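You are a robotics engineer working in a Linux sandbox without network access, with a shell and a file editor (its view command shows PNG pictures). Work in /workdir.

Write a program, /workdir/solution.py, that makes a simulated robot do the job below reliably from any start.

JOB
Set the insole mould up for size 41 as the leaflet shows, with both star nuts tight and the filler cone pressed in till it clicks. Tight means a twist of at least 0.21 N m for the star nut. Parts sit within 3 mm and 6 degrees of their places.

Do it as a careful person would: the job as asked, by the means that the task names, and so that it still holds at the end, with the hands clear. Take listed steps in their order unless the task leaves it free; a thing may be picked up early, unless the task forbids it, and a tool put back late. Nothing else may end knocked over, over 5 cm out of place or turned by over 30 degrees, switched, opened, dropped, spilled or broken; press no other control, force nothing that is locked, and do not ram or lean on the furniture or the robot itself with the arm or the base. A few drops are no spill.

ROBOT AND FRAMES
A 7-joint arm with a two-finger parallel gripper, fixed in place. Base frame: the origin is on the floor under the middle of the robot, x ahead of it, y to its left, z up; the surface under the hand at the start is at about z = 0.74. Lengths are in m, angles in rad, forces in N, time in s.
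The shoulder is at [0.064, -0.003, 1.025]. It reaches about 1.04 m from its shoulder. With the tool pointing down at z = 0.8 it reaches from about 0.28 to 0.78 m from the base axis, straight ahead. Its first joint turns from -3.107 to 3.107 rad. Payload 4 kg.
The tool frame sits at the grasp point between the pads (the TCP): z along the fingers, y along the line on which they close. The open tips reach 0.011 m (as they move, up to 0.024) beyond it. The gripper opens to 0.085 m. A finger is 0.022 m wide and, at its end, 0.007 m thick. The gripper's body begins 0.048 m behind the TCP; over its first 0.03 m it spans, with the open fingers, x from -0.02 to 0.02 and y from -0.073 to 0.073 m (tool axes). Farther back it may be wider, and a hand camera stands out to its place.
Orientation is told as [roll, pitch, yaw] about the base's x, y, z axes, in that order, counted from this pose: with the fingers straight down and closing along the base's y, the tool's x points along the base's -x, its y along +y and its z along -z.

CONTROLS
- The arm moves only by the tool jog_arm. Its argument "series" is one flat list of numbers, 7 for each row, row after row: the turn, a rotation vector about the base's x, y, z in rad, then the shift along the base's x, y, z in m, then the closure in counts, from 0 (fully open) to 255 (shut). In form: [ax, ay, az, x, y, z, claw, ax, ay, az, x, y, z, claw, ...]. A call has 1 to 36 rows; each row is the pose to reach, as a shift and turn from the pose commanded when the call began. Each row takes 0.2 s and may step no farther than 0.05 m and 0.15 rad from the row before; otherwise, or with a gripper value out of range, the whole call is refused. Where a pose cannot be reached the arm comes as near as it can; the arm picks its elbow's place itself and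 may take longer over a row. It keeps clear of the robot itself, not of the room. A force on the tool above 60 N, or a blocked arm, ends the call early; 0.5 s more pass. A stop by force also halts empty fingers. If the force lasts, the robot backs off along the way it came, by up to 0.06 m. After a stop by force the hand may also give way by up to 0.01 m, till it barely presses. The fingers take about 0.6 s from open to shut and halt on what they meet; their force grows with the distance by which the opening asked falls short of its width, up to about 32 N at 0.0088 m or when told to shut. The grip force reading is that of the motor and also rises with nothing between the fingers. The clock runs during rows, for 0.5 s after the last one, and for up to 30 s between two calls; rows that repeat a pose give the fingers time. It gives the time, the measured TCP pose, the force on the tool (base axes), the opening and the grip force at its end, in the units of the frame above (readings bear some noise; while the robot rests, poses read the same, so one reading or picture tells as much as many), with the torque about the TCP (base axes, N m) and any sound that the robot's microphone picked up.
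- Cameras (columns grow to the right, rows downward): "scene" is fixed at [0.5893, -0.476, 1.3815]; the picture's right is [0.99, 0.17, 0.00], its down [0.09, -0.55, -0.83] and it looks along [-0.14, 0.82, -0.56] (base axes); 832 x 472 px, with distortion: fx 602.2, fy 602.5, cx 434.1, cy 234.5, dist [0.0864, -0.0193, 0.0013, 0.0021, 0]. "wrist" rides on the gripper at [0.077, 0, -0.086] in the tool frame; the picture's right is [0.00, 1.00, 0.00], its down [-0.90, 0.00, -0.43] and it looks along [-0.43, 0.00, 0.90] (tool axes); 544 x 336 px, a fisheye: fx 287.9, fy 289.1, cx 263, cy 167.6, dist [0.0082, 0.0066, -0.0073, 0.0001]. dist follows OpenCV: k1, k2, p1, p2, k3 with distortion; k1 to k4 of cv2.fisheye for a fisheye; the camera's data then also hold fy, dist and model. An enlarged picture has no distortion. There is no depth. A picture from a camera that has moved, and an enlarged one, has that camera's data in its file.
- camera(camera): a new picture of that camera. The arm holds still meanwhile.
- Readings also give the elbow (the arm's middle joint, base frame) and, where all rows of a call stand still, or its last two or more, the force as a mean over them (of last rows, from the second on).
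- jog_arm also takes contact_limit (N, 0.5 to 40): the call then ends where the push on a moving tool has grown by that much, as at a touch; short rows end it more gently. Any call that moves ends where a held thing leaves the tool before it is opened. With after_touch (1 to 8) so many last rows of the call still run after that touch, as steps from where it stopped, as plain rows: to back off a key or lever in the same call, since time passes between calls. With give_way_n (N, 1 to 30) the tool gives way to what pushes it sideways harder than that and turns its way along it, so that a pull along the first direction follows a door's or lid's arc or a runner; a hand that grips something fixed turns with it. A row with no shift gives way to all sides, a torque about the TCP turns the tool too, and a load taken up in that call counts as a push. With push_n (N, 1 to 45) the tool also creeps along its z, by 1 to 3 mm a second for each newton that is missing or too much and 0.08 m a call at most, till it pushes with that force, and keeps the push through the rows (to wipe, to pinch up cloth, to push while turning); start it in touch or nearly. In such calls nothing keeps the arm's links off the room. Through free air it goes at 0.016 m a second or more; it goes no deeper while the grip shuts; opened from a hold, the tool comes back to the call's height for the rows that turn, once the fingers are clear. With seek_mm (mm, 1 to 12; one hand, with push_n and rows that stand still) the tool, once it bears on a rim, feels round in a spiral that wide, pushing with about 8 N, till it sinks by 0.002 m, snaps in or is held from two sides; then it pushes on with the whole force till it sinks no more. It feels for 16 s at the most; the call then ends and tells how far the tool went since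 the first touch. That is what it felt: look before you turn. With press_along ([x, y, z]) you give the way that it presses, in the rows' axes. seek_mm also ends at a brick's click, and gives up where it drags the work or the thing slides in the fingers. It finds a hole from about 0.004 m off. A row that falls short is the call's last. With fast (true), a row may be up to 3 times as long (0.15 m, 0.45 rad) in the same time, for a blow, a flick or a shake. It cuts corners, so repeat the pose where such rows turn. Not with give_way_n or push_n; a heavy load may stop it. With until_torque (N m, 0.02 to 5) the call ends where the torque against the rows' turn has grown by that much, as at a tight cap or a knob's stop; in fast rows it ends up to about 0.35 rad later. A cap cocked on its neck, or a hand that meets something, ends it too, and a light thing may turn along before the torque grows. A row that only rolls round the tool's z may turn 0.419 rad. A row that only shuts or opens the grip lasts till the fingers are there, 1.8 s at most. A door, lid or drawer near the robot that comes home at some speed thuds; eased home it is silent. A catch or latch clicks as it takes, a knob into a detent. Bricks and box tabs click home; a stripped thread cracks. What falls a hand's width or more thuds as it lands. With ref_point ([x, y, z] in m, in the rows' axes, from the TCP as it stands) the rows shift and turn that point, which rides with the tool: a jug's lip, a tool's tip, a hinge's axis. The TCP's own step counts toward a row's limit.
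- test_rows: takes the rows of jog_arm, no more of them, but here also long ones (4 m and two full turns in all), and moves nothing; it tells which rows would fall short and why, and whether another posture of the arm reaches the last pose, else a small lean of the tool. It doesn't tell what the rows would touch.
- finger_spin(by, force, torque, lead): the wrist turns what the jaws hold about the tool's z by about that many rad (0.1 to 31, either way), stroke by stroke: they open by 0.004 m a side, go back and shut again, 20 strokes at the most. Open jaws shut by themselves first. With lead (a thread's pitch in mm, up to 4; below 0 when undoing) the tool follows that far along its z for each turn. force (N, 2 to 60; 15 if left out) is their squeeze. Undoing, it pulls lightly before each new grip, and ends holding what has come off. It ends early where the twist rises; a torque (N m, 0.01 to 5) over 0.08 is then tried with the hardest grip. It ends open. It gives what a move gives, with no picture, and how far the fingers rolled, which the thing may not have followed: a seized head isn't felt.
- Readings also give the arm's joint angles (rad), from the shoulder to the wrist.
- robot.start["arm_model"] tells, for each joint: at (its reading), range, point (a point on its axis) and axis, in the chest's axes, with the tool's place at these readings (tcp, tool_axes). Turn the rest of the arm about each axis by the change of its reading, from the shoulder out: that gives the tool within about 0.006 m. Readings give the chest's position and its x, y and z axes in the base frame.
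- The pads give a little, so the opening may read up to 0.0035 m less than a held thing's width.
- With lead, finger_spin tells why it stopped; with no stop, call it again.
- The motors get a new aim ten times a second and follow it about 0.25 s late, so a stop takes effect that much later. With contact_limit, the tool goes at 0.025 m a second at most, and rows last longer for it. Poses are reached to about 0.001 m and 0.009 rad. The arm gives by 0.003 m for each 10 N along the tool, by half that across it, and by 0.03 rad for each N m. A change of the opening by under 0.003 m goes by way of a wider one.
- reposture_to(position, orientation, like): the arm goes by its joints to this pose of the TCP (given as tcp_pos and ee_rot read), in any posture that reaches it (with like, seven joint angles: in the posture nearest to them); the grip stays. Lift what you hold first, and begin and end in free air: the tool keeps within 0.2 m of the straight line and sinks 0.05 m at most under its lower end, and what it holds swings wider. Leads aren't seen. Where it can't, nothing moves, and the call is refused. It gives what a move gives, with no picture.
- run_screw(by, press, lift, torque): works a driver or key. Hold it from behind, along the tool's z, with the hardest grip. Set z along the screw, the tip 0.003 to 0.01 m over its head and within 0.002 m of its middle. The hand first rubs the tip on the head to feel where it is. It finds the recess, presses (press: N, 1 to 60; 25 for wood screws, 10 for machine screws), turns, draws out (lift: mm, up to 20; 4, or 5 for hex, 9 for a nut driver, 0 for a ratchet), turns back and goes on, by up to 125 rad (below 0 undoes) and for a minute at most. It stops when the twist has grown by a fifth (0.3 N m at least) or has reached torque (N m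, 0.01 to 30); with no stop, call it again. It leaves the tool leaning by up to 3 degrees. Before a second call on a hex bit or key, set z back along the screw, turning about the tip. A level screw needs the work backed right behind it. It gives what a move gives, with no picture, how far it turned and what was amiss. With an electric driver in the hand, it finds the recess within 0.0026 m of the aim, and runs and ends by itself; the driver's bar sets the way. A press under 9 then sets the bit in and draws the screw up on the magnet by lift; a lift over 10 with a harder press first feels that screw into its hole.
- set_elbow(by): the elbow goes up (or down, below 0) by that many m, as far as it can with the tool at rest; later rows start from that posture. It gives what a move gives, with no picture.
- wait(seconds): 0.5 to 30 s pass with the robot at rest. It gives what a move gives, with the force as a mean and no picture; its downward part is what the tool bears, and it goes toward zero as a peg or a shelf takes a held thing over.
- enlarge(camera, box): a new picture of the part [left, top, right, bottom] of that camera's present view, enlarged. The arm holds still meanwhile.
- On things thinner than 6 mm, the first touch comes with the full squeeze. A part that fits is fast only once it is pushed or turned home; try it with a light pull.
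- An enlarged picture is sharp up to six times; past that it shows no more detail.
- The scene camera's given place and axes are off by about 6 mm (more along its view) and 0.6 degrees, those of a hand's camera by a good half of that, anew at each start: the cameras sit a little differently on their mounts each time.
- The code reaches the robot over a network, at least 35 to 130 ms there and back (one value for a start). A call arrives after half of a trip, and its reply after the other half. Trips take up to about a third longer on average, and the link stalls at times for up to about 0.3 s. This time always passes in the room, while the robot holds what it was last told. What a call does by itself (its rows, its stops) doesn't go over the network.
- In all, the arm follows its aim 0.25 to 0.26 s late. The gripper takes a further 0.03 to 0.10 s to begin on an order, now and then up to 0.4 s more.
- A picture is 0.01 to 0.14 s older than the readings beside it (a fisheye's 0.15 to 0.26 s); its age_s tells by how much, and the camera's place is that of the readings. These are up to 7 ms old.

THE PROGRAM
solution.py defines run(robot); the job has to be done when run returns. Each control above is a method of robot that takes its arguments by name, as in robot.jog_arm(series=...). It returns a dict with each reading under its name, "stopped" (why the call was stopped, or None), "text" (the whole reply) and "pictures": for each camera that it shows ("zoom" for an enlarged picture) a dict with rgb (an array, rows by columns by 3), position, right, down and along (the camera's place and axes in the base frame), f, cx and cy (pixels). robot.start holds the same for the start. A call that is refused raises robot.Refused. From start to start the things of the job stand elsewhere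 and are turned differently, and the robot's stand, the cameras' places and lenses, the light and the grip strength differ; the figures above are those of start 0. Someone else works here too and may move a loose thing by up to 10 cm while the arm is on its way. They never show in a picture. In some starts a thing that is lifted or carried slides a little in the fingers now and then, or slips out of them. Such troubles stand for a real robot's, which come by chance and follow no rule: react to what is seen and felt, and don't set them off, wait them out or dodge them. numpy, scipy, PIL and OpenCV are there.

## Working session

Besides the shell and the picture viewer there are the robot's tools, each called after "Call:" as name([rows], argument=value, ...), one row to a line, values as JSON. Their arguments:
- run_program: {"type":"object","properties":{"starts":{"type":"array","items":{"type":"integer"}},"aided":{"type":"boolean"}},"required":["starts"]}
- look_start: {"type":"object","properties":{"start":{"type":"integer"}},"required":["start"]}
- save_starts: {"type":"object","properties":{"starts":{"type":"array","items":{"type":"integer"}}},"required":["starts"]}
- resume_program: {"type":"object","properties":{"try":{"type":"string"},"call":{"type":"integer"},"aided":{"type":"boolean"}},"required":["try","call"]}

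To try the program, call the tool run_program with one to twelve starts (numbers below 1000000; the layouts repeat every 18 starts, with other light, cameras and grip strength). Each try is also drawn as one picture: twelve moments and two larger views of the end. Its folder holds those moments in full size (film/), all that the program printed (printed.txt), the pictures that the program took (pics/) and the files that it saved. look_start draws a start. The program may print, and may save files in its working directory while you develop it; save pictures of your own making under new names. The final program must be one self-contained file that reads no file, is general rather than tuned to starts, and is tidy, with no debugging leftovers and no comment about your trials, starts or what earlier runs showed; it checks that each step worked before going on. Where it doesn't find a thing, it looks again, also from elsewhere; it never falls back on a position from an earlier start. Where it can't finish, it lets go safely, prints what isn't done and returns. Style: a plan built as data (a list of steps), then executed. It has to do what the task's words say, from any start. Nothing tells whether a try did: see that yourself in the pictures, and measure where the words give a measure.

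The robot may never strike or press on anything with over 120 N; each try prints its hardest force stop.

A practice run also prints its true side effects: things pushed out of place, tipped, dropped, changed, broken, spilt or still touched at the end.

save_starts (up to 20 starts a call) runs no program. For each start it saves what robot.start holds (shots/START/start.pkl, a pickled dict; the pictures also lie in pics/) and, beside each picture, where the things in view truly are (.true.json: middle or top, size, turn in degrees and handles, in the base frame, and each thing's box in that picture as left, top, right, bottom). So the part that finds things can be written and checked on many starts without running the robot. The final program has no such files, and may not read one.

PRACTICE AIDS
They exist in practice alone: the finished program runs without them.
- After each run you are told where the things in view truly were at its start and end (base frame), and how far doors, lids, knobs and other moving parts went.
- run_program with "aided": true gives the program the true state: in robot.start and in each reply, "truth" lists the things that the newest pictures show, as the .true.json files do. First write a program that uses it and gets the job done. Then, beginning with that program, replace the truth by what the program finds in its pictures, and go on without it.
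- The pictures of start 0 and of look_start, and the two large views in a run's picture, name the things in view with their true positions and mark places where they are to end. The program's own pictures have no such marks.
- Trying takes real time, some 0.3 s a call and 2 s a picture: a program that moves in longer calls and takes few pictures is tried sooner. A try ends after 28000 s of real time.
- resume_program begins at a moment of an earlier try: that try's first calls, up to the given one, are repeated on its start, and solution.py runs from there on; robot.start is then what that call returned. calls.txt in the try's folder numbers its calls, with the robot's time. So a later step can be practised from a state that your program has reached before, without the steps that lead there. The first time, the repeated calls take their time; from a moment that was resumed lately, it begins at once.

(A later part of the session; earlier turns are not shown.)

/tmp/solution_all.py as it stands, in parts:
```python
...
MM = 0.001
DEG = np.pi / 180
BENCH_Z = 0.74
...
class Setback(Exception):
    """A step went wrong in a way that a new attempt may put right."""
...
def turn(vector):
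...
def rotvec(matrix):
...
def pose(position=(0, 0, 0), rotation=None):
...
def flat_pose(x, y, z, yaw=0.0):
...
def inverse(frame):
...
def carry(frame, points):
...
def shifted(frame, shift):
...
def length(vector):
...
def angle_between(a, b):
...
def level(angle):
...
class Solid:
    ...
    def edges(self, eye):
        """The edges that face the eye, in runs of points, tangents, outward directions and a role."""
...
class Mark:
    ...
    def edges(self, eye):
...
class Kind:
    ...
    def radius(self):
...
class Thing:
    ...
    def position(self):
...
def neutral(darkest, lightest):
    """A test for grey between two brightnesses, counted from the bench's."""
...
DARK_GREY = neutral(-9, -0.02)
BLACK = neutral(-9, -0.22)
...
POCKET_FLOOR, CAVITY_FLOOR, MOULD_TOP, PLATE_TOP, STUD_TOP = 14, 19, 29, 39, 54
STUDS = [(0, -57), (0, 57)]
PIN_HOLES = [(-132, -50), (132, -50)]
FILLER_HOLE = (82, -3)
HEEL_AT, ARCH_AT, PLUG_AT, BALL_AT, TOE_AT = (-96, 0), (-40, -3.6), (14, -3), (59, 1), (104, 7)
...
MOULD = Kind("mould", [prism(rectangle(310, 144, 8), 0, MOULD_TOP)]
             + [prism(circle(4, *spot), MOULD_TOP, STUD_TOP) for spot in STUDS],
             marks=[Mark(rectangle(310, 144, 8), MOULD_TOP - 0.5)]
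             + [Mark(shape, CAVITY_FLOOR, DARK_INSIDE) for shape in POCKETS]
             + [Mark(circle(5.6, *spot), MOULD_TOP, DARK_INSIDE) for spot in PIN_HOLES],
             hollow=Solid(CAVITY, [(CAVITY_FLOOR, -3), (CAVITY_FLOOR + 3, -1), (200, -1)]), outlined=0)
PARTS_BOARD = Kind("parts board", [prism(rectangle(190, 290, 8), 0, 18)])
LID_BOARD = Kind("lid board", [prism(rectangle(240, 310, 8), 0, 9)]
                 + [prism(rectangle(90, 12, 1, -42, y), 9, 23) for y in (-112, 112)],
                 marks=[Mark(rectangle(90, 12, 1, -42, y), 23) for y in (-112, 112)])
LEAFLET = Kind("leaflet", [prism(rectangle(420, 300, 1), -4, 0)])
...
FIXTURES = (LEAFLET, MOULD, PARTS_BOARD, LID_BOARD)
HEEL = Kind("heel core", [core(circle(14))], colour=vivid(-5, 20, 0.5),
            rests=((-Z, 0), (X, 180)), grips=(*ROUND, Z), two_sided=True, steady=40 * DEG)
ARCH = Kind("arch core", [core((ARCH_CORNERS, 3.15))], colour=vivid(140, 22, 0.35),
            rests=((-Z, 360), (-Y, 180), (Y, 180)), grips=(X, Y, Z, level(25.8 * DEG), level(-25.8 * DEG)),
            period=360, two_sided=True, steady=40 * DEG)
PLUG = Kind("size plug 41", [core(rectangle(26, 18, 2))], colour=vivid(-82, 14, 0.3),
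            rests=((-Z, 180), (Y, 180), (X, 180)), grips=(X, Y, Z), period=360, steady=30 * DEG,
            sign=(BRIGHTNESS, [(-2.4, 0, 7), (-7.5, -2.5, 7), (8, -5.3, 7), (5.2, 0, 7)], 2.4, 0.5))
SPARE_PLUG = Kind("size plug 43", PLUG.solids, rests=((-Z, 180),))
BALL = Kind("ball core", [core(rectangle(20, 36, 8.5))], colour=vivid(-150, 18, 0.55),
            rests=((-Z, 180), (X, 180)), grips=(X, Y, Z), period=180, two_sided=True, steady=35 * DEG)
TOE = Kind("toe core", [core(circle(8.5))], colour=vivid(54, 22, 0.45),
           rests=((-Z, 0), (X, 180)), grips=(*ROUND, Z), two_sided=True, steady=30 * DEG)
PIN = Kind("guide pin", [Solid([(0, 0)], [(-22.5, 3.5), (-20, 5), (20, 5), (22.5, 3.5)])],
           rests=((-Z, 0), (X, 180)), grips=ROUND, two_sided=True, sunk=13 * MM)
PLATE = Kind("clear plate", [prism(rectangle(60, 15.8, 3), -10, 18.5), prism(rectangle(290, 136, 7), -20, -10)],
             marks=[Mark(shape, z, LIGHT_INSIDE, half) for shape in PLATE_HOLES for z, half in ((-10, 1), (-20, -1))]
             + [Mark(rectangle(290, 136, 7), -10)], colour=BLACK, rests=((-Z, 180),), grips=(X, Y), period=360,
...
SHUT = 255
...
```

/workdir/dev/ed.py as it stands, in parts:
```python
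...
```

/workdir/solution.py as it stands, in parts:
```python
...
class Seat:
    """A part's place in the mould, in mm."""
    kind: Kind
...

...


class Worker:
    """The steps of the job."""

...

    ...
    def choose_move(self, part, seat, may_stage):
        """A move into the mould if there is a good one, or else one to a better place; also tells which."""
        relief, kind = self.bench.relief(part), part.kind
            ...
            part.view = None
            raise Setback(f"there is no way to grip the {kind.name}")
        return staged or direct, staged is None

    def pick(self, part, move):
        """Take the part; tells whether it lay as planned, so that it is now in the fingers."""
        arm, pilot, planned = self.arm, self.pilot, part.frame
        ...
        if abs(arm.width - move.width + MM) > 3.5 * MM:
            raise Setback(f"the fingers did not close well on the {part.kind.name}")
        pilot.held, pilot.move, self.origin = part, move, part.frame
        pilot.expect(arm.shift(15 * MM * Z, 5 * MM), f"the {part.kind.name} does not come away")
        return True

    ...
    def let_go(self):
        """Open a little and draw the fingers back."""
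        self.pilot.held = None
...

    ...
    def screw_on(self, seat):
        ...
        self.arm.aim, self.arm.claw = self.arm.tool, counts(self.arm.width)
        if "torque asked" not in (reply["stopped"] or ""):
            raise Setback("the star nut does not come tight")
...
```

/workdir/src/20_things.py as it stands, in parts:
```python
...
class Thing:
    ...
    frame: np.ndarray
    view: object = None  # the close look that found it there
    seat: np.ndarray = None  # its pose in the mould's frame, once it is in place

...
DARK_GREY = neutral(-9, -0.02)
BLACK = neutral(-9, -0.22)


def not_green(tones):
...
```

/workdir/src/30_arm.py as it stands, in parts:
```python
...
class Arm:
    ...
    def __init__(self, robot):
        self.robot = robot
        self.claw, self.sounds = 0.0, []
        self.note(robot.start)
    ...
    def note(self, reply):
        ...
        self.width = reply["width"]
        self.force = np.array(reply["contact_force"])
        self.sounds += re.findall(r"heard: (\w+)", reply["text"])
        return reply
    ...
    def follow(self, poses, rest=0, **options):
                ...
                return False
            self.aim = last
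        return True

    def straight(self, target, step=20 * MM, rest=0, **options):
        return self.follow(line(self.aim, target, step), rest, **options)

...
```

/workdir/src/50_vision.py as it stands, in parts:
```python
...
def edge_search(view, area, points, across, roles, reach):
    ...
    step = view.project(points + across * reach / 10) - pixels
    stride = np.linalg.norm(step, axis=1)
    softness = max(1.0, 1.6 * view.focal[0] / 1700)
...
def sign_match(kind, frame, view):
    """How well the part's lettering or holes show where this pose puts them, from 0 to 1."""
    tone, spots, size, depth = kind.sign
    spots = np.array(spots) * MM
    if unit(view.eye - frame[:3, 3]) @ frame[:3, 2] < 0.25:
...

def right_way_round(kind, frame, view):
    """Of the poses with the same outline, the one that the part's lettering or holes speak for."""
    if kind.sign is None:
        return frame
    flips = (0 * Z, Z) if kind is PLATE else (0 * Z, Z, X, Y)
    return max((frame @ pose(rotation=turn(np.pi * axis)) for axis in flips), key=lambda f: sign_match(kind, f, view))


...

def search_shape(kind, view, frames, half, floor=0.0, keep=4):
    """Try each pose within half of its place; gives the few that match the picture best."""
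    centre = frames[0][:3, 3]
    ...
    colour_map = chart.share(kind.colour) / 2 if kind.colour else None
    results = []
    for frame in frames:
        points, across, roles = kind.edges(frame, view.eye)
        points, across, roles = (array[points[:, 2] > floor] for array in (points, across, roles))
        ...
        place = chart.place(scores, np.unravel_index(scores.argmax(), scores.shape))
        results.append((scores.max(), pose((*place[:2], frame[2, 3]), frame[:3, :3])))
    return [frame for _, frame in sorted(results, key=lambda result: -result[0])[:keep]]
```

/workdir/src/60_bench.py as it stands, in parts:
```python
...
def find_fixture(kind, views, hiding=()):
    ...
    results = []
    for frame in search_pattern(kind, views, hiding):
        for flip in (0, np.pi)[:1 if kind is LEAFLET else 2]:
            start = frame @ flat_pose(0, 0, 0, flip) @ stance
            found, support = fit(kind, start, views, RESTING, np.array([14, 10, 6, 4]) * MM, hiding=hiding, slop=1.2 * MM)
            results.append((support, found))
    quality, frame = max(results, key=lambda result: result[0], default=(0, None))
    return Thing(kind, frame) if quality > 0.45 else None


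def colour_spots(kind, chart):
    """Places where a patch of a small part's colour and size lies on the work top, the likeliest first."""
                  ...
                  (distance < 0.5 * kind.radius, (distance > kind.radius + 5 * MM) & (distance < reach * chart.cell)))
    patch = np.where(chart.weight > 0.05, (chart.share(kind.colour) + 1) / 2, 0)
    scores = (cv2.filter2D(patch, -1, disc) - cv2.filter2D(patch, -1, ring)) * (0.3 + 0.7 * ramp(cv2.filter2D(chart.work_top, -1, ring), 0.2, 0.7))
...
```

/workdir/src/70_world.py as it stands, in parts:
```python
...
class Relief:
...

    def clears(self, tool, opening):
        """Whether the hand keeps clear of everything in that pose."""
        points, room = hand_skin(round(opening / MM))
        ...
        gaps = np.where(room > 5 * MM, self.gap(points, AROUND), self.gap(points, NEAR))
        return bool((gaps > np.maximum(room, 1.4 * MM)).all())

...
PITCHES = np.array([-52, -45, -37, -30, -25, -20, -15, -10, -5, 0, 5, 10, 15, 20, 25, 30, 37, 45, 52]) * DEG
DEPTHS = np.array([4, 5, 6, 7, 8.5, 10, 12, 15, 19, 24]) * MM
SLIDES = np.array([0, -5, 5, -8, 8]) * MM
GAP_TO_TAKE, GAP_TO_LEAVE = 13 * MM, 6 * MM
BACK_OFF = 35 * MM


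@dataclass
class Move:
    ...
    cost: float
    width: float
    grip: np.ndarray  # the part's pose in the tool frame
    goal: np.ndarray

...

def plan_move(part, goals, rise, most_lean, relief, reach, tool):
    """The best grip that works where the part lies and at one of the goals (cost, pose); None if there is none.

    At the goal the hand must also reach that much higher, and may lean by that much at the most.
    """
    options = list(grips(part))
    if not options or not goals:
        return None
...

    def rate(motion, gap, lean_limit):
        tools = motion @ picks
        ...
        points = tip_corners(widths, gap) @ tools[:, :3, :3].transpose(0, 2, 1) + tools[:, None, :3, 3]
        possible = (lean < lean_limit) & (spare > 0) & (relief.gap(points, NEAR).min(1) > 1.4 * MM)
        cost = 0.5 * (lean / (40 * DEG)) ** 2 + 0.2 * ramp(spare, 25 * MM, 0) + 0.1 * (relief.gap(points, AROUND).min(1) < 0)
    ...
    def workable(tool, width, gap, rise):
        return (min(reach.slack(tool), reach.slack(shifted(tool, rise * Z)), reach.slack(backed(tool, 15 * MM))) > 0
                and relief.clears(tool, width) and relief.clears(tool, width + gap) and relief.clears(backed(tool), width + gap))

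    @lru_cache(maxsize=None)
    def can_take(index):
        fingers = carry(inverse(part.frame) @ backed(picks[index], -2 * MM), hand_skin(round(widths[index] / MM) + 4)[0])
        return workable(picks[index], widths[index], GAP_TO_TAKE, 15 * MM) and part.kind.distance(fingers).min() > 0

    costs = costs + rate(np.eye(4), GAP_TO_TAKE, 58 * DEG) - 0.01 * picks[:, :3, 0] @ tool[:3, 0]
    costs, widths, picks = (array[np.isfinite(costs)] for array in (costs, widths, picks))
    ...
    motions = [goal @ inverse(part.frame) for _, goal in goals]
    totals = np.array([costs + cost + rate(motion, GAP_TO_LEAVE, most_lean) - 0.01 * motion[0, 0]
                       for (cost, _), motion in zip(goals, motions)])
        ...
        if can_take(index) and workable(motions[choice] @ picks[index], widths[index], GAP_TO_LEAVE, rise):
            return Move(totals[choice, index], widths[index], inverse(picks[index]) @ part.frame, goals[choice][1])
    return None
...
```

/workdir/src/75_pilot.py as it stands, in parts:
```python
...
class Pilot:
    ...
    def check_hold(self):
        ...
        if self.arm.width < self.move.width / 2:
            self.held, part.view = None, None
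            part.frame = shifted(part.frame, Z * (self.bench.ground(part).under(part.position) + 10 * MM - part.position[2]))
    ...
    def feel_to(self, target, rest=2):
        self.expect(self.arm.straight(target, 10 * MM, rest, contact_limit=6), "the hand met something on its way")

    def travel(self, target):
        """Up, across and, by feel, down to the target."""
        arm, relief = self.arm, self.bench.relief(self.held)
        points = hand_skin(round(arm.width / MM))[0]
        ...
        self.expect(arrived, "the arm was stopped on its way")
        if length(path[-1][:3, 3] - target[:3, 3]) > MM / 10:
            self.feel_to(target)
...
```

View /workdir/dev/v/a.png

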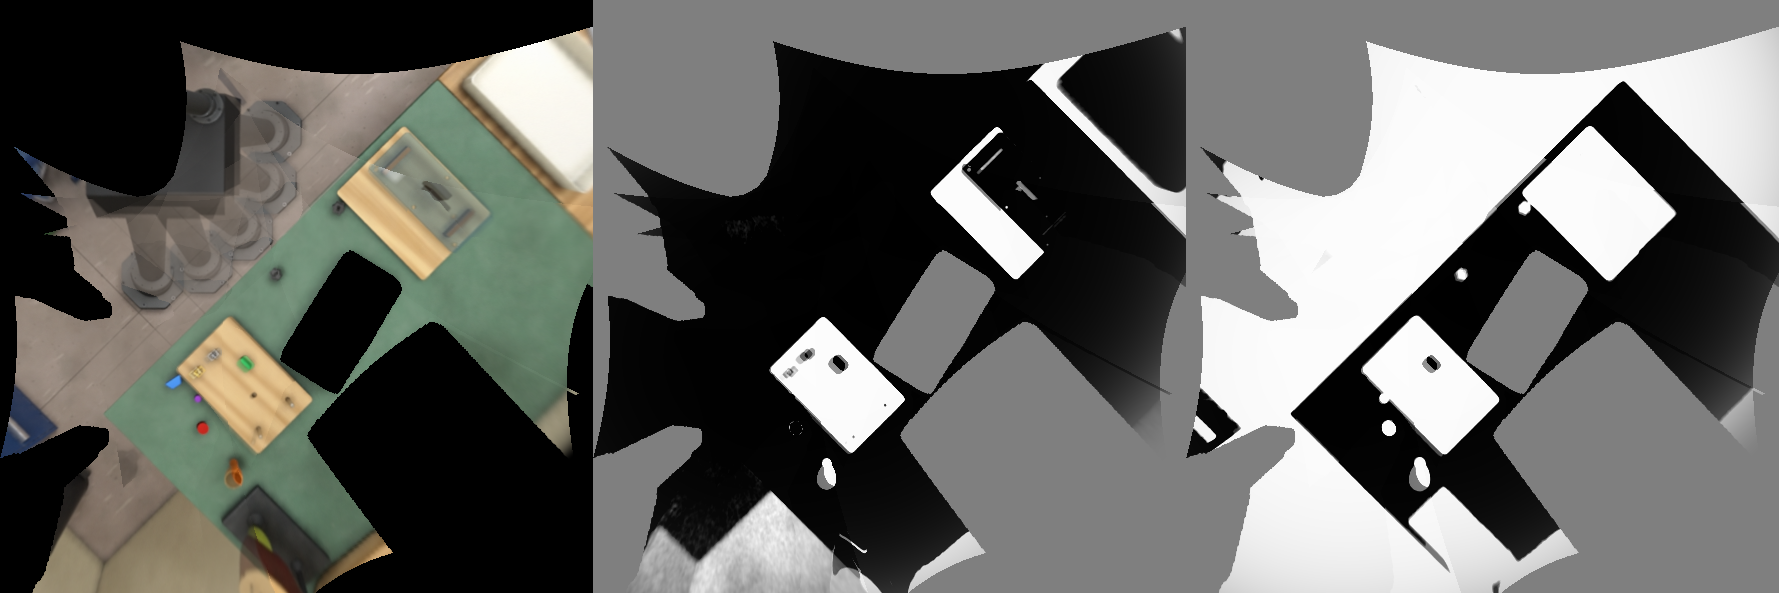

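```bash
cd /workdir && cp -r src src_018 && cat > /tmp/e.py <<'E'
exec(open('/workdir/dev/ed.py').read())
# arm: keep the aim in step with the robot
sub('30','''            self.aim = last
        return True
''','''            self.aim = last
        if rest and (length(self.aim[:3, 3] - self.position) > 3 * MM or length(rotvec(self.aim @ inverse(self.tool))) > 0.03):
            self.aim = self.tool
        return True
''')
# vision
sub('50','stride = np.linalg.norm(step, axis=1)','stride = np.linalg.norm(step, axis=1) + 1e-6')
sub('50','''def right_way_round(kind, frame, view):''','''def right_way_round(kind, frame, views):''')
sub('50','''    return max((frame @ pose(rotation=turn(np.pi * axis)) for axis in flips), key=lambda f: sign_match(kind, f, view))
''','''    frames = [frame @ pose(rotation=turn(np.pi * axis)) for axis in flips]
    return max(frames, key=lambda frame: sum(sign_match(kind, frame, view) for view in views))
''')
sub('50','''    tone, spots, size, depth = kind.sign
''','''    if kind.sign is None:
        return 1.0
    tone, spots, size, depth = kind.sign
''')
sub('50','''def search_shape(kind, view, frames, half, floor=0.0, keep=4):
    """Try each pose within half of its place; gives the few that match the picture best."""''','''def search_shape(kind, view, frames, half, floor=0.0):
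    """Try each pose within half of its place; gives the two that match best for each way of lying."""''')
sub('50','''    results = []
    for frame in frames:
        points, across, roles = kind.edges(frame, view.eye)''','''    results = {}
    for frame in frames:
        points, across, roles = kind.edges(frame, view.eye)''')
sub('50','''        results.append((scores.max(), pose((*place[:2], frame[2, 3]), frame[:3, :3])))
    return [frame for _, frame in sorted(results, key=lambda result: -result[0])[:keep]]
''','''        results.setdefault(tuple(frame[2].round(3)), []).append((scores.max(), pose((*place[:2], frame[2, 3]), frame[:3, :3])))
    return [frame for found in results.values() for _, frame in sorted(found, key=lambda result: -result[0])[:2]]
''')
# fixtures
sub('60','''    for frame in search_pattern(kind, views, hiding):
''','''    for rank, frame in enumerate(search_pattern(kind, views, hiding)):
''')
sub('60','''slop=1.2 * MM)
            results.append((support, found))''','''slop=2 * MM)
            results.append((support * 0.85 ** rank, found))''')
sub('60','quality > 0.45 else','quality > 0.4 else')
sub('60','''def colour_spots(kind, chart):''','''def colour_spots(kind, chart):''')
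sub('60','(chart.share(kind.colour) + 1) / 2','(chart.share(kind.colour or STEEL) + 1) / 2')
sub('20','''BLACK = neutral(-9, -0.22)
''','''BLACK = neutral(-9, -0.22)
STEEL = neutral(-9, 9)
''')
sub('20','''    view: object = None  # the close look that found it there
''','''    views: list = None  # the close looks that found it there
''')
# planner: a second, tighter try
sub('70','''    def clears(self, tool, opening):
        """Whether the hand keeps clear of everything in that pose."""''','''    def clears(self, tool, opening, least):
        """Whether the hand keeps clear of everything in that pose, its tips by that much at least."""''')
sub('70','np.maximum(room, 1.4 * MM)','np.maximum(room, least)')
sub('70','''GAP_TO_TAKE, GAP_TO_LEAVE = 13 * MM, 6 * MM
''','''GAP_TO_LEAVE = 6 * MM
ROOMY, CRAMPED = (13 * MM, 1.4 * MM), (7 * MM, 0.0)  # how much wider the fingers open, and the room under their tips
''')
sub('70','''    width: float
    grip''','''    width: float
    opening: float
    grip''')
sub('70','''def plan_move(part, goals, rise, most_lean, relief, reach, tool):
    """The best grip that works where the part lies and at one of the goals (cost, pose); None if there is none.

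    At the goal the hand must also reach that much higher, and may lean by that much at the most.
    """
    options = list(grips(part))
''','''def plan_move(part, goals, rise, room, relief, reach, tool):
    """The best grip that works where the part lies and at one of the goals (cost, pose); None if there is none.

    At the goal the hand must also reach that much higher.
    """
    options, (gap_to_take, least) = list(grips(part)), room
''')
sub('70','def rate(motion, gap, lean_limit):','def rate(motion, gap):')
sub('70','(lean < lean_limit) & (spare > 0) & (relief.gap(points, NEAR).min(1) > 1.4 * MM)','(lean < MOST_LEAN) & (spare > 0) & (relief.gap(points, NEAR).min(1) > least)')
sub('70','''        return (min(reach.slack(tool), reach.slack(shifted(tool, rise * Z)), reach.slack(backed(tool, 15 * MM))) > 0
                and relief.clears(tool, width) and relief.clears(tool, width + gap) and relief.clears(backed(tool), width + gap))
''','''        return (min(reach.slack(tool), reach.slack(shifted(tool, rise * Z)), reach.slack(backed(tool, 15 * MM))) > 0
                and all(relief.clears(*hand, least) for hand in ((tool, width), (tool, width + gap), (backed(tool), width + gap))))
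''')
sub('70','workable(picks[index], widths[index], GAP_TO_TAKE, 15 * MM)','workable(picks[index], widths[index], gap_to_take, 15 * MM)')
sub('70','rate(np.eye(4), GAP_TO_TAKE, 58 * DEG)','rate(np.eye(4), gap_to_take)')
sub('70','rate(motion, GAP_TO_LEAVE, most_lean)','rate(motion, GAP_TO_LEAVE)')
sub('70','''            return Move(totals[choice, index], widths[index], inverse(picks[index]) @ part.frame, goals[choice][1])''',
'''            return Move(totals[choice, index], widths[index], widths[index] + gap_to_take,
                        inverse(picks[index]) @ part.frame, goals[choice][1])''')
sub('70','''BACK_OFF = 35 * MM
''','''BACK_OFF = 35 * MM
MOST_LEAN = 60 * DEG
''')
sub('70','DEPTHS = np.array([4, 5, 6, 7, 8.5, 10, 12, 15, 19, 24]) * MM','DEPTHS = np.array([2.7, 4, 5, 6, 7, 8.5, 10, 12, 15, 19, 24]) * MM')
# pilot
sub('75','self.held, part.view = None, None','self.held, part.views = None, None')
sub('75','''        self.expect(self.arm.straight(target, 10 * MM, rest, contact_limit=6), "the hand met something on its way")

    def travel(self, target):
        """Up, across and, by feel, down to the target."""
''','''        arrived = self.arm.straight(target, 10 * MM, rest, contact_limit=6)
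        self.expect(arrived or length(self.arm.position - target[:3, 3]) < 1.5 * MM, "the hand met something on its way")

    def travel(self, target, descend=True):
        """Up, across and, by feel, down to the target."""
''')
sub('75','        if length(path[-1][:3, 3] - target[:3, 3]) > MM / 10:','        if descend and length(path[-1][:3, 3] - target[:3, 3]) > MM / 10:')
E
python3 /tmp/e.py
cat > src/80_finder.py <<'E'
# ---------------------------------------------------------------- looking for things

SURVEY_AZIMUTHS = (8, 30, 52, 74, 96)
CALIBRATION_LOOKS = ((320, 0.32, 0), (265, 0.15, -45), (210, 0.32, 0), (150, 0.15, 45), (95, 0.32, 0), (40, 0.15, 0))
COLOURED = (HEEL, ARCH, PLUG, BALL, TOE, CONE, NUT, NUT)
FINE = np.array([3, 2, 1, 1]) * MM
COARSE = np.r_[6 * MM, 4 * MM, FINE]
LOOSELY = np.array([8 * MM, 8 * MM, 8 * MM, 15 * DEG, 15 * DEG, 15 * DEG])
TILTS = [np.eye(3)] + [turn(25 * DEG * level(angle * DEG)) for angle in range(0, 360, 60)]
FAINT_MATCH, GOOD_MATCH, PLAIN_MATCH = 0.3, 0.45, 0.8


@dataclass
class Match:
    """A pose of a part, how well it suits the views, and the level under which the part is hidden."""
    quality: float
    rank: float
    frame: np.ndarray
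    floor: float


def match(kind, frame, views, play, floor, trust=1.0):
    frame, support = fit(kind, frame, views, play, FINE if play is RESTING else COARSE, floor=floor)
    frame = right_way_round(kind, frame, views)
    colour, sign = (np.mean([test(kind, frame, view) for view in views]) for test in (colour_match, sign_match))
    quality = trust * support * (0.3 + 0.7 * colour)
    return Match(quality, quality * (0.7 + 0.3 * sign), frame, floor)


def recognise(kind, views, place, half, ground):
    """The best match for a part within half of a place. With several views it need not lie level."""
    matches, view = [], views[0]
    floors = ground.levels(place, half + kind.radius)
    if kind is PLATE and len(views) > 1:
        floors += [floors[-1] + 15 * MM, floors[-1] + 30 * MM]
    for floor in floors:
        spot = place if kind is PLATE else view.on_level(view.project(place), floor + 10 * MM)
        hidden = floor + (MM if kind.sunk else -MM)
        for frame in search_shape(kind, view, list(stances(kind, spot, floor)), half, hidden):
            foot = carry(frame, kind.skin * (1 if kind is PLATE else 0.3))
            borne = abs(ground.under(foot).max() - floor) < 2 * MM
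            matches.append(match(kind, right_way_round(kind, frame, views), views, RESTING, hidden, 0.7 + 0.3 * borne))
    matches.sort(key=lambda found: -found.rank)
    if len(views) > 1 and (matches[0].quality < PLAIN_MATCH or kind is PLATE):
        for found, tilt in itertools.product(matches[:4], TILTS[:1] if kind is PLATE else TILTS):
            tilted = pose(found.frame[:3, 3], tilt @ found.frame[:3, :3])
            matches.append(match(kind, tilted, views, LOOSELY, found.floor, 0.92))
    return max(matches, key=lambda found: found.rank)


class Finder:
    """Keeps the knowledge of the bench up to date."""

    def __init__(self, pilot):
        self.pilot, self.arm, self.reach = pilot, pilot.arm, pilot.reach
        self.bench, self.camera = pilot.bench, pilot.camera

    def overview(self):
        """Pictures of the whole bench from high up."""
        views = []
        for azimuth in SURVEY_AZIMUTHS:
            tool = self.reach.join(azimuth * DEG - 0.12, 0.52, 1.03, 270 * DEG, 0.25, -0.1)
            if self.bench.things:
                self.pilot.travel(tool)
            else:
                if not views:
                    self.arm.reposture(tool, self.reach.joints(tool))
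                self.arm.follow(self.reach.arc(self.arm.aim, tool, 42 * MM), rest=3)
            views.append(self.camera.whole())
        return views

    def note_fixtures(self, views, *kinds):
        for kind in kinds:
            others = [thing for thing in self.bench.things if thing.kind is not kind]
            self.bench.things = others + list(filter(None, [find_fixture(kind, views, others)]))

    def survey(self):
        """Find the mould, calibrate the camera on it and take stock of everything else."""
        views = self.overview()
        self.camera.mount.balance(views)
        self.bench.things = []
        self.note_fixtures(views, LEAFLET, MOULD)
        if not self.bench.all(MOULD):
            raise Setback("the mould is not in sight")
        self.calibrate()
        self.note_fixtures(views, LEAFLET, PARTS_BOARD, LID_BOARD)
        self.sort_out(views)
        for part in sorted(self.bench.loose, key=lambda part: self.reach.azimuth(part.position)):
            self.examine(part, part.position, all_round=part.kind is PLATE)

    def calibrate(self):
        """Measure the mould and the camera's true place on the hand together, from all round."""
        mould, views = self.bench.mould, []
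        for roll, distance, along in CALIBRATION_LOOKS:
            point = carry(mould.frame, np.array([along, 0, MOULD_TOP]) * MM)
            if self.pilot.go_and_look(point, distance, (roll, roll - 15, roll + 15)):
                views.append(self.camera.close_up(point, distance / 2))
        if len(views) < 3:
            raise Setback("the mould is out of reach")
        mould.frame, support = fit(MOULD, mould.frame, views, RESTING, np.r_[12 * MM, 8 * MM, COARSE, MM], calibrate=True)
        if support < GOOD_MATCH:
            raise Setback("the mould does not look as it should")

    def spots(self, kind, views):
        """Places where a part of that kind seems to lie, the likeliest first."""
        leaflet, mould = self.bench.all(LEAFLET), self.bench.all(MOULD)
        if kind is PLATE:
            return [frame[:3, 3] + 40 * MM * Z for frame in search_pattern(PLATE, views, leaflet + mould)]
        grey = kind.colour in (None, DARK_GREY)
        chart = Chart(views, BENCH_MIDDLE + Z * (BENCH_Z + 16 * MM), 0.56, 2.5 * MM, leaflet + mould * grey)
        return [place for _, place in colour_spots(kind, chart)]

    def board_places(self, kind):
        """Where the parts board keeps things of that kind, whichever way round it lies."""
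        return [carry(board.frame, np.array([way * x, way * y, 28]) * MM) for board in self.bench.all(PARTS_BOARD)
                for way in (1, -1) for other, (x, y) in BOARD_PLACES if other is kind]

    def unclaimed(self, places, part=None):
        """The places at which no other part of a like colour is known to be."""
        others = [thing for thing in self.bench.things if thing.kind not in FIXTURES and thing is not part]
        claims = [(thing.position, 0.05 if thing.kind is PLATE else thing.kind.radius + 10 * MM) for thing in others
                  if thing.kind.colour in (None, BLACK, DARK_GREY) or thing.kind is getattr(part, "kind", None)]
        return [place for place in places if all(length((place - centre)[:2]) > radius for centre, radius in claims)]

    def sort_out(self, views):
        """Note roughly where each part is."""
        bench = self.bench
        bench.chart = Chart(views, BENCH_MIDDLE + BENCH_Z * Z, 0.56, 4 * MM)
        for kind in (PLATE, *COLOURED, PIN, PIN, SPARE_PLUG):
            places = self.unclaimed(self.spots(kind, views) if kind.colour else self.board_places(kind))
            if places:
                bench.things.append(Thing(kind, pose(places[0])))
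            for board in bench.all(PARTS_BOARD) * (kind is PLUG and bool(places)):
                if carry(inverse(board.frame), places[0])[1] > 0:
                    board.frame = board.frame @ flat_pose(0, 0, 0, np.pi)

    def look_at(self, kind, place, half, **where_from):
        """A close look at a place in a list, which is empty if the camera cannot get there."""
        if not self.pilot.go_and_look(place, 0.3 if kind is PLATE else 0.21, **where_from):
            return []
        return [self.camera.close_up(place, half + 1.2 * kind.radius)]

    def examine(self, part, place, half=28 * MM, all_round=True):
        """Look closely at a place, from more sides if asked or in doubt; tells whether the part is there."""
        kind, ground = part.kind, self.bench.ground(part)
        views = self.look_at(kind, place, half)
        found = recognise(kind, views, place, half, ground) if views else None
        if not found or found.quality < FAINT_MATCH or not self.unclaimed([found.frame[:3, 3]], part):
            return False
        if all_round or found.quality < 0.7 or (kind.sign and found.frame[2, 2] < 0.9):
            place, roll = found.frame[:3, 3], self.reach.split(self.arm.aim)[3] / DEG
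            for swing in sorted((120, 240), key=lambda swing: abs((roll + swing) % 360 - roll)):
                views += self.look_at(kind, place, 15 * MM, rolls=(roll + swing + np.array([0, -25, 25])) % 360)
            found = recognise(kind, views, place, 15 * MM, ground)
        if found.quality < GOOD_MATCH:
            return False
        part.frame, part.views = found.frame, views
        return True

    def leads(self, part):
        """Places to look for a part and how widely, from where it was last known to be to anywhere on the bench."""
        last, near, far = part.position, 28 * MM, 70 * MM
        yield last, near
        if self.pilot.go_and_look(last, 0.33):
            nearby = [place for place in self.spots(part.kind, [self.camera.whole()]) if length(place - last) < 0.25]
            yield from ((place, near) for place in self.unclaimed(nearby, part)[:3])
        yield last, far
        places = self.spots(part.kind, self.overview())[:8] + self.board_places(part.kind)
        yield from ((place, near) for place in self.unclaimed(places, part))
        yield from ((carry(self.bench.mould.frame, np.array([x, 0, MOULD_TOP]) * MM), far) for x in (-100, 0, 100))

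    def locate(self, part):
        self.arm.open_to(FULL_OPENING)
        if not any(self.examine(part, place, half) for place, half in self.leads(part)):
            raise Setback(f"the {part.kind.name} is not in sight")

    def close_up(self, part):
        return self.camera.close_up(part.position, 1.2 * part.kind.radius + 8 * MM)

    def confirm(self, part):
        """Look at the part once more from here; tells whether it still lies as it was found."""
        kind, view = part.kind, self.close_up(part)
        floor = self.bench.ground(part).under(part.position) + (MM if kind.sunk else -MM) if kind is not PLATE else 0.0
        frame, support = fit(kind, part.frame, [view], RESTING, np.r_[4 * MM, FINE], floor=floor)
        if support < (0.35 if kind is PLATE else 0.6):
            return False
        part.frame = frame
        return True

    def fit_base(self, base, views, play, reaches):
        """Fit the mould, or the plate on it, to what shows of it between the parts."""
        parts = [thing for thing in (*self.bench.seated, self.pilot.held) if thing and thing.kind is not PLATE]
        return fit(base.kind, base.frame, views, play, reaches, hiding=parts)

    def mould_is_in_place(self):
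        """Whether the mould is where it was, as seen from here."""
        mould = self.bench.mould
        frame, support = self.fit_base(mould, [self.camera.whole()], RESTING, FINE)
        motion = frame @ inverse(mould.frame)
        return support > 0.5 and length(carry(motion, self.arm.position) - self.arm.position) < 1.3 * MM

    def refind_mould(self):
        """Measure the mould anew, wherever it has got to."""
        mould = self.bench.mould
        for _ in range(2):
            views = [self.camera.whole() for roll in (270, 90)
                     if self.pilot.go_and_look(mould.position, 0.3, (roll, roll - 40, roll + 40))]
            frame, support = self.fit_base(mould, views, RESTING, np.r_[10 * MM, COARSE]) if views else (None, 0)
            if support > 0.6:
                return self.bench.move_mould(frame)
            found = find_fixture(MOULD, self.overview(), self.bench.all(LEAFLET))
            if found:
                turned = found.frame[:3, 0] @ mould.frame[:3, 0] < 0
                self.bench.move_mould(found.frame @ flat_pose(0, 0, 0, np.pi * turned))
        raise Setback("the mould is not in sight")

    def sits(self, part, view):
        """Whether the view shows the part where it is thought to be in the mould; if so, its pose is refined."""
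        kind = part.kind
        floor = BENCH_Z + {PIN: MOULD_TOP, CONE: PLATE_TOP}.get(kind, CAVITY_FLOOR) * MM
        hiding = [thing for thing in self.bench.seated if thing is not part and thing.kind is not PLATE
                  and length(thing.position - view.eye) < length(part.position - view.eye)]
        frame, support = fit(kind, part.frame, [view], RESTING, FINE, floor=floor, hiding=hiding)
        if (support < (0.4 if kind is PLATE else 0.7) or length(frame[:3, 3] - part.position) > 1.6 * MM
                or (kind.period >= 180 and length(rotvec(frame @ inverse(part.frame))) > 4 * DEG)
                or (kind is PLUG and sign_match(kind, frame, view) < 0.45)):
            return False
        part.frame = frame
        return True


E
cat > src/85_worker.py <<'E'
# ---------------------------------------------------------------- handling the parts

TIGHT = 0.3  # N m, with a margin over the 0.21 that is asked for
THREAD_PITCH = 1.25  # mm
HOVER = 9 * MM
HOME = 2.5 * MM  # a part that comes this near to the depth of its seat is in
EASY_GRIP = 1.5  # a dearer grip than this is a reason to put the part down and take it anew
FIRM = np.array([3 * MM, 0.3 * MM, 0, 0, 0, 1 * DEG])  # play in the fingers, in the tool's axes
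SLIDING = np.array([4 * MM, 0.3 * MM, 4 * MM, 0.5 * DEG, 8 * DEG, 1 * DEG])
SLIGHT = np.array([1.5 * MM, 1.5 * MM, 0, 0, 0, 0])


@dataclass
class Seat:
    """A part's place in the mould, in mm."""
    kind: Kind
    spot: tuple
    height: float  # of the part's middle when it is home
    depth: float  # how far it goes in from where it first meets the rim
    base: Kind = MOULD  # what it goes into

    @property
    def home(self):
        return pose(np.array([*self.spot, self.height]) * MM)


class Worker:
    """The steps of the job."""

    def __init__(self, robot):
        self.robot, self.arm, self.reach = robot, Arm(robot), Reach(robot.start)
        self.bench, self.camera = Bench(self.reach.shoulder), HandCamera(robot, self.arm)
        self.pilot = Pilot(self.arm, self.reach, self.bench, self.camera)
        self.finder = Finder(self.pilot)
        self.origin = None

    def survey(self):
        self.finder.survey()

    def seated_part(self, seat):
        return next((part for part in self.bench.seated if part.kind is seat.kind
                     and length((part.seat - seat.home)[:2, 3]) < 10 * MM), None)

    def loose_part(self, seat):
        """A part for the seat that is not yet in place, found afresh if need be."""
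        if not any(part.kind is seat.kind for part in self.bench.loose):
            self.bench.things.append(Thing(seat.kind, pose(BENCH_MIDDLE + BENCH_Z * Z)))
        place = carry(self.bench.mould.frame, seat.home[:3, 3])
        part = min((part for part in self.bench.loose if part.kind is seat.kind), key=lambda part: length(part.position - place))
        if part.views is None:
            self.finder.locate(part)
        return part

    def is_home(self, part, seat):
        """Whether a part that was just looked at from all round is in its seat."""
        if length(carry(self.bench.mould.frame, seat.home[:3, 3]) - part.position) > 8 * MM:
            return False
        self.finder.refind_mould()
        miss = inverse(self.bench.mould.frame @ seat.home) @ part.frame
        lean = angle_between(miss[:3, 2] * (np.sign(miss[2, 2]) if part.kind.two_sided else 1), Z)
        swing = min(length(rotvec(miss @ turned)) for turned in part.kind.symmetries) * (part.kind.period >= 180)
        return length(miss[:2, 3]) < 2.5 * MM and abs(miss[2, 3]) < 1.8 * MM and max(lean, swing) < 5 * DEG

    def choose_move(self, part, seat, may_stage):
        """A move into the mould if there is a good one, or else one to a better place; also tells which."""
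        relief, kind = self.bench.relief(part), part.kind
        target, spot = self.bench.mould.frame @ seat.home, self.bench.free_spot(part)
        for room in (ROOMY, CRAMPED):
            circumstances = room, relief, self.reach, self.arm.aim
            direct = plan_move(part, [(0, target @ turned) for turned in kind.symmetries], seat.depth * MM + HOVER, *circumstances)
            if direct and (direct.cost < EASY_GRIP or not kind.steady or not may_stage):
                return direct, True
            staged = plan_move(part, stagings(part, spot, -level(self.reach.azimuth(spot))), HOVER, *circumstances)
            if staged or direct:
                return staged or direct, staged is None
        part.views = None
        raise Setback(f"there is no way to grip the {kind.name}")

    def pick(self, part, move):
        """Take the part; tells whether it lay as planned, so that it is now in the fingers."""
        arm, pilot, planned, views = self.arm, self.pilot, part.frame, part.views
        arm.open_to(move.opening)
        part.views = None
        pilot.travel(self.reach.drawn_in(backed(planned @ inverse(move.grip))))
        if not self.finder.confirm(part):
            return False
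        if length(part.position - planned[:3, 3]) > 3 * MM or length(rotvec(part.frame @ inverse(planned))) > 6 * DEG:
            part.views = views
            return False
        tool = part.frame @ inverse(move.grip)
        pilot.feel_to(backed(tool, 15 * MM), rest=0)
        pilot.feel_to(tool)
        arm.settle(tool)
        move.grip = shifted(move.grip, (carry(inverse(arm.tool), part.position) - move.grip[:3, 3]) * (1, 0, 1))
        arm.grip(SHUT)
        if abs(arm.width - move.width + MM) > 3.5 * MM:
            raise Setback(f"the fingers did not close well on the {part.kind.name}")
        pilot.held, pilot.move, self.origin = part, move, part.frame
        pilot.expect(arm.shift(15 * MM * Z, 5 * MM), f"the {part.kind.name} does not come away")
        return True

    def measure_grip(self, view):
        """See how the part sits in the fingers. It is taken to have slid only if the picture says so plainly."""
        part, move, tool = self.pilot.held, self.pilot.move, self.arm.tool
        frame, support = fit(part.kind, part.frame, [view], FIRM, np.r_[4 * MM, FINE], tool[:3, :3])
        if support < 0.7 or length(frame[:3, 3] - part.position) > 1.5 * MM:
            pads = tool @ pose((tip_reach(move.width) - 5 * MM) * Z)
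            starts = [pads @ pose(slide * MM * Z, turn(pitch * DEG * Y)) @ inverse(pads) @ part.frame
                      for slide in (0, 5, 10) for pitch in (0, -12, 12, -25, 25)]
            slid, better = max((fit(part.kind, start, [view], SLIDING, COARSE, tool[:3, :3]) for start in starts),
                               key=lambda result: result[1] - 10 * length(result[0][:3, 3] - frame[:3, 3]))
            if better > support + (0.2 if length(frame[:3, 3] - part.position) < 1.5 * MM else 0):
                frame, support = slid, better
        if support > 0.35:
            part.frame, move.grip = frame, inverse(tool) @ frame

    def over(self, goal, depth):
        """The tool's pose with the part just over where it will first touch on its way down to the goal."""
        return shifted(goal, (depth + HOVER) * Z) @ inverse(self.pilot.move.grip)

    def hover(self, goal, depth, base=None):
        """Line the part up over the goal; gives the goal as the base shows it from close by."""
        part, move = self.pilot.held, self.pilot.move
        self.pilot.travel(self.over(goal, depth))
        view = self.finder.close_up(part)
        self.measure_grip(view)
        if base:
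            frame, _ = self.finder.fit_base(base, [view], SLIGHT, np.array([2, 1.5, 1, 1]) * MM)
            goal = shifted(goal, frame[:3, 3] - base.position)
            tool = goal @ inverse(move.grip)
            if self.reach.slack(tool) < -0.05 or not self.bench.relief(part).clears(tool, move.width, -1.5 * MM):
                raise Setback(f"the {part.kind.name} has slid too far in the fingers")
        foot = carry(move.grip @ inverse(goal), goal[:3, 3] - part.kind.height(goal) * Z)
        self.arm.settle(self.over(goal, depth), foot)
        self.pilot.check_hold()
        return goal

    def lower(self, goal, force):
        """Go down gently until the part bears; gives how far it is then above the goal."""
        part = self.pilot.held
        self.arm.shift(min(goal[2, 3] - 3 * MM - part.position[2], -MM) * Z, 1.2 * MM, contact_limit=force)
        self.pilot.check_hold()
        return part.position[2] - goal[2, 3]

    def press(self, goal, depth):
        """Lower the part in stages, harder only once it is past the rim; gives how far it is then above the goal."""
        height = np.inf
        for force in (3, 3, 5, 8, 10):
            before, height = height, self.lower(goal, force)
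            if height < 0.7 * MM or (before - height < 0.3 * MM and not 1.5 * MM < height < depth - 1.2 * MM):
                break
        return height

    def feel_for_way_in(self):
        self.arm.rows([[0] * 6 + [SHUT]] * 3, push_n=8, seek_mm=4, press_along=[0, 0, -1])
        self.arm.aim = self.arm.tool
        self.pilot.check_hold()

    def insert(self, seat):
        """Put the held part into its seat. If it catches on the rim, aim anew and then feel for the way in."""
        part, move, depth = self.pilot.held, self.pilot.move, seat.depth * MM
        home = inverse(self.bench.mould.frame) @ move.goal
        for attempt in range(3):
            self.pilot.travel(self.over(self.bench.mould.frame @ home, depth), descend=False)
            if not self.finder.mould_is_in_place():
                self.finder.refind_mould()
            goal = self.hover(self.bench.mould.frame @ home, depth, self.bench.all(seat.base)[0])
            height = self.press(goal, depth)
            if height > HOME and attempt:
                self.feel_for_way_in()
                height = self.press(goal, depth)
            if height < HOME:
                return pose((*part.position[:2], goal[2, 3]), goal[:3, :3])
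            if 0.7 * MM < height - depth < 6 * MM:
                move.grip = inverse(self.arm.tool) @ shifted(part.frame, (depth - height) * Z)
        raise Setback(f"the {part.kind.name} does not go in")

    def let_go(self):
        """Open a little and draw the fingers back."""
        self.pilot.held = None
        self.arm.open_to(min(self.arm.width + GAP_TO_LEAVE + MM, FULL_OPENING))
        self.arm.follow(line(self.arm.aim, backed(self.arm.aim, 15 * MM), 5 * MM)
                        + [self.reach.drawn_in(backed(self.arm.aim))], rest=2)

    def put_down(self, goal):
        depth = self.pilot.held.kind.sunk * (abs(goal[2, 2]) > 0.9)
        self.hover(goal, depth)
        if not depth:
            self.lower(shifted(goal, -5 * MM * Z), 2)
        elif self.press(goal, depth) > HOME:
            self.feel_for_way_in()
        self.let_go()

    def place(self, seat):
        """Bring a part to its seat, by way of the bench if it lies badly, and see that it sits there."""
        for attempt in range(8):
            part = self.loose_part(seat)
            if self.is_home(part, seat):
                break
            move, direct = self.choose_move(part, seat, attempt < 3)
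            if not self.pick(part, move):
                continue
            if not direct:
                self.put_down(move.goal)
                continue
            part.frame = self.insert(seat)
            self.let_go()
            if self.finder.sits(part, self.finder.close_up(part)):
                break
        else:
            raise Setback(f"the {seat.kind.name} does not come to sit in its place")
        part.seat = inverse(self.bench.mould.frame) @ part.frame

    def check(self, *seats):
        """Look the mould over, and put back whatever has left its seat."""
        for seat in sorted(seats, key=lambda seat: seat.spot):
            part = self.seated_part(seat)
            if part and not any(self.finder.sits(part, view) for view in self.finder.look_at(part.kind, part.position, 8 * MM)):
                part.seat, part.views = None, None
            if self.seated_part(seat) is None:
                self.place(seat)

    def straddle(self, point, opening, swing=0.0):
        """Bring the finger tips down round a point, with the hand upright and free to swing either way."""
        relief, reach = self.bench.relief(), self.reach
        place = reach.azimuth(point), reach.radius(point), point[2] + tip_reach(opening)
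        rolls = [roll for roll in np.arange(60, 301, 15) * DEG
                 if all(relief.clears(reach.join(*place[:2], place[2] + 20 * MM, roll + way * swing, 0, 0), opening, 0) for way in (-1, 0, 1))]
        if not rolls:
            raise Setback("there is no room for the hand")
        tool = reach.join(*place, min(rolls, key=lambda roll: abs(roll - reach.split(self.arm.aim)[3])), 0, 0)
        self.arm.open_to(opening)
        self.pilot.travel(tool)
        self.arm.settle(tool)

    def tighten(self, seat):
        """Spin a nut down its stud until it is tight on the plate."""
        arm, nut = self.arm, self.seated_part(seat)
        self.straddle(nut.position - 2 * MM * Z, 44 * MM, 60 * DEG)
        start = arm.position[2]
        arm.grip(SHUT)
        if not 25 * MM < arm.width < 34 * MM:
            raise Setback("the fingers did not close well on the star nut")
        arm.shift(-1.5 * MM * Z, 0.5 * MM, contact_limit=2)
        for _ in range(6):
            stopped = arm.note(self.robot.finger_spin(by=25, lead=THREAD_PITCH, torque=TIGHT))["stopped"]
            if stopped:
                break
        arm.aim, arm.claw = arm.tool, counts(arm.width)
        height = max(nut.position[2] + arm.position[2] - start, BENCH_Z + (PLATE_TOP + 9.5) * MM)
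        self.let_go()
        nut.frame = pose((*nut.position[:2], BENCH_Z + (PLATE_TOP + 9.5) * MM))
        view = self.finder.close_up(nut)
        turned = search_shape(NUT, view, [nut.frame @ flat_pose(0, 0, 0, yaw * DEG) for yaw in range(0, 60, 6)], MM)[0]
        nut.frame = pose(nut.position, turned[:3, :3])
        is_down = self.finder.sits(nut, view)
        nut.frame[2, 3] = nut.frame[2, 3] if is_down else height
        nut.seat = inverse(self.bench.mould.frame) @ nut.frame
        if not is_down or "torque asked" not in (stopped or ""):
            raise Setback("the star nut is not tight on the plate")

    def click(self, seat):
        """Press on the cone's rim with the finger tips, unless it has been heard to snap in and has stayed so."""
        for force in (6, 10, 15):
            if self.arm.latch == "snap":
                return
            self.straddle(self.seated_part(seat).position + 30 * MM * Z, 30 * MM)
            self.arm.shift(-12 * MM * Z, 1.2 * MM, contact_limit=force)
            self.arm.shift(20 * MM * Z, 5 * MM, rest=2)
        if self.arm.latch != "snap":
            raise Setback("the filler cone does not click")

    def free_hand(self):
        """After a setback: put back what is held, or else set it down where it is, and draw the fingers back."""
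        if self.pilot.held:
            try:
                self.put_down(self.origin)
            except (Setback, self.robot.Refused):
                if self.pilot.held:
                    self.arm.shift(-0.3 * Z, 3 * MM, contact_limit=3)
        if self.arm.claw == SHUT:
            self.let_go()

    def withdraw(self):
        self.arm.straight(self.reach.drawn_in(shifted(self.arm.aim, max(0.93 - self.arm.position[2], 0.01) * Z)))


E
cat > src/90_plan.py <<'E'
# ---------------------------------------------------------------- the plan

ATTEMPTS = 5
CORES = [Seat(kind, spot, POCKET_FLOOR + 7, CAVITY_FLOOR - POCKET_FLOOR)
         for kind, spot in ((ARCH, ARCH_AT), (HEEL, HEEL_AT), (PLUG, PLUG_AT), (TOE, TOE_AT), (BALL, BALL_AT))]
PINS = [Seat(PIN, spot, 36.5, 15) for spot in PIN_HOLES]
NUTS = [Seat(NUT, spot, PLATE_TOP + 16.8, 7.7) for spot in STUDS]
LID = Seat(PLATE, (0, 0), MOULD_TOP + 20, 30)
FILLER = Seat(CONE, FILLER_HOLE, PLATE_TOP + 15.5, 9, base=PLATE)

PLAN = [
    ("find the mould and its parts", Worker.survey),
    ("put in the arch core", Worker.place, CORES[0]),
    ("put in the heel core", Worker.place, CORES[1]),
    ("put in the size 41 plug", Worker.place, CORES[2]),
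    ("put in the toe core", Worker.place, CORES[3]),
    ("put in the ball core", Worker.place, CORES[4]),
    ("put in the first guide pin", Worker.place, PINS[0]),
    ("put in the second guide pin", Worker.place, PINS[1]),
    ("check the cores and pins", Worker.check, *CORES, *PINS),
    ("lay the clear plate on", Worker.place, LID),
    ("set the first star nut on its stud", Worker.place, NUTS[0]),
    ("tighten the first star nut", Worker.tighten, NUTS[0]),
    ("set the second star nut on its stud", Worker.place, NUTS[1]),
    ("tighten the second star nut", Worker.tighten, NUTS[1]),
    ("set the filler cone in the plate", Worker.place, FILLER),
    ("press the filler cone till it clicks", Worker.click, FILLER),
]


def carry_out(worker, action, arguments):
    """Do one step, with new attempts after setbacks; tells whether it got done."""
    for _ in range(ATTEMPTS):
        try:
            action(worker, *arguments)
            return True
        except (Setback, worker.robot.Refused) as setback:
            print(f"setback: {setback}")
            worker.free_hand()
    return False


def run(robot):
    worker = Worker(robot)
    for number, (_, action, *arguments) in enumerate(PLAN):
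        if not carry_out(worker, action, arguments):
            print("not done:", "; ".join(step[0] for step in PLAN[number:]))
            break
    else:
        print("done: the mould is set up for size 41")
    worker.withdraw()
E
cat > /tmp/e.py <<'E'
exec(open('/workdir/dev/ed.py').read())
sub('30','self.claw, self.sounds = 0.0, []','self.claw, self.latch = 0.0, None')
sub('30','''        self.sounds += re.findall(r"heard: (\\w+)", reply["text"])
''','''        heard = re.findall(r"snap|pop", "".join(re.findall(r"heard: .*", reply["text"])))
        self.latch = heard[-1] if heard else self.latch
''')
sub('30','''        self.force = np.array(reply["contact_force"])
''','')
E
python3 /tmp/e.py; python3 - <<'E'
import pickle,glob,re
S,C=pickle.load(open('/workdir/runs/018_start45/calls.pkl','rb'))
for i in (453,407): print(C[i-1][2]['text']); print(C[i-1][2].keys())
E
```

```text
clock: 1198.8
tcp_pos: [0.4083, 0.4176, 0.8265]
ee_rot: [-0.002, 0.016, -2.365]
contact_force: [0.7, 1.1, 0.2]
mean force: [-0.36, -0.42, 6.85]
moment: [0.08, 0.03, 0.0]
width: 0.038
gripper_force: 30.5
joint angles: [0.785, 0.771, -0.154, 1.464, 0.138, 0.899, -0.202]
elbow: [0.271, 0.2023, 1.3255]
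joints allow a turn about the tool's z of: [3.665, -3.84]
the tool went since the first touch: [0.0006, -0.0032, -0.0087]
chest position: [-0.0001, -0.0001, 1.0249]
chest axes: [[1.0, 0.0, 0.0], [0.0, 1.0, 0.0], [0.0, 0.0, 1.0]]
heard: snap
stopped in row 3: it sank and bears again, or is held from two sides; the commanded pose is now the measured one
dict_keys(['stopped', 'text', 'clock', 'tcp_pos', 'ee_rot', 'contact_force', 'mean force', 'moment', 'width', 'gripper_force', 'joint angles', 'elbow', "joints allow a turn about the tool's z of", 'the tool went since the first touch', 'chest position', 'chest axes', 'heard', 'stopped in row 3', 'truth', 'pictures'])
clock: 916.1
tcp_pos: [0.3113, 0.439, 0.8062]
ee_rot: [-0.024, -0.021, 1.979]
contact_force: [-0.4, -0.5, 0.3]
mean force: [0.12, 0.08, -0.09]
moment: [-0.01, -0.02, 0.03]
width: 0.0422
gripper_force: 0.0
joint angles: [1.292, 0.74, 0.389, 1.663, -0.379, 0.78, -1.892]
elbow: [0.1443, 0.2751, 1.3346]
chest position: [-0.0001, -0.0001, 1.0249]
chest axes: [[1.0, 0.0, 0.0], [0.0, 1.0, 0.0], [0.0, 0.0, 1.0]]
fingers rolled: 5.62
strokes: 4
stopped: the twist at the wrist rose to the torque asked for
dict_keys(['stopped', 'text', 'clock', 'tcp_pos', 'ee_rot', 'contact_force', 'mean force', 'moment', 'width', 'gripper_force', 'joint angles', 'elbow', 'chest position', 'chest axes', 'fingers rolled', 'strokes', 'truth', 'pictures'])
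```

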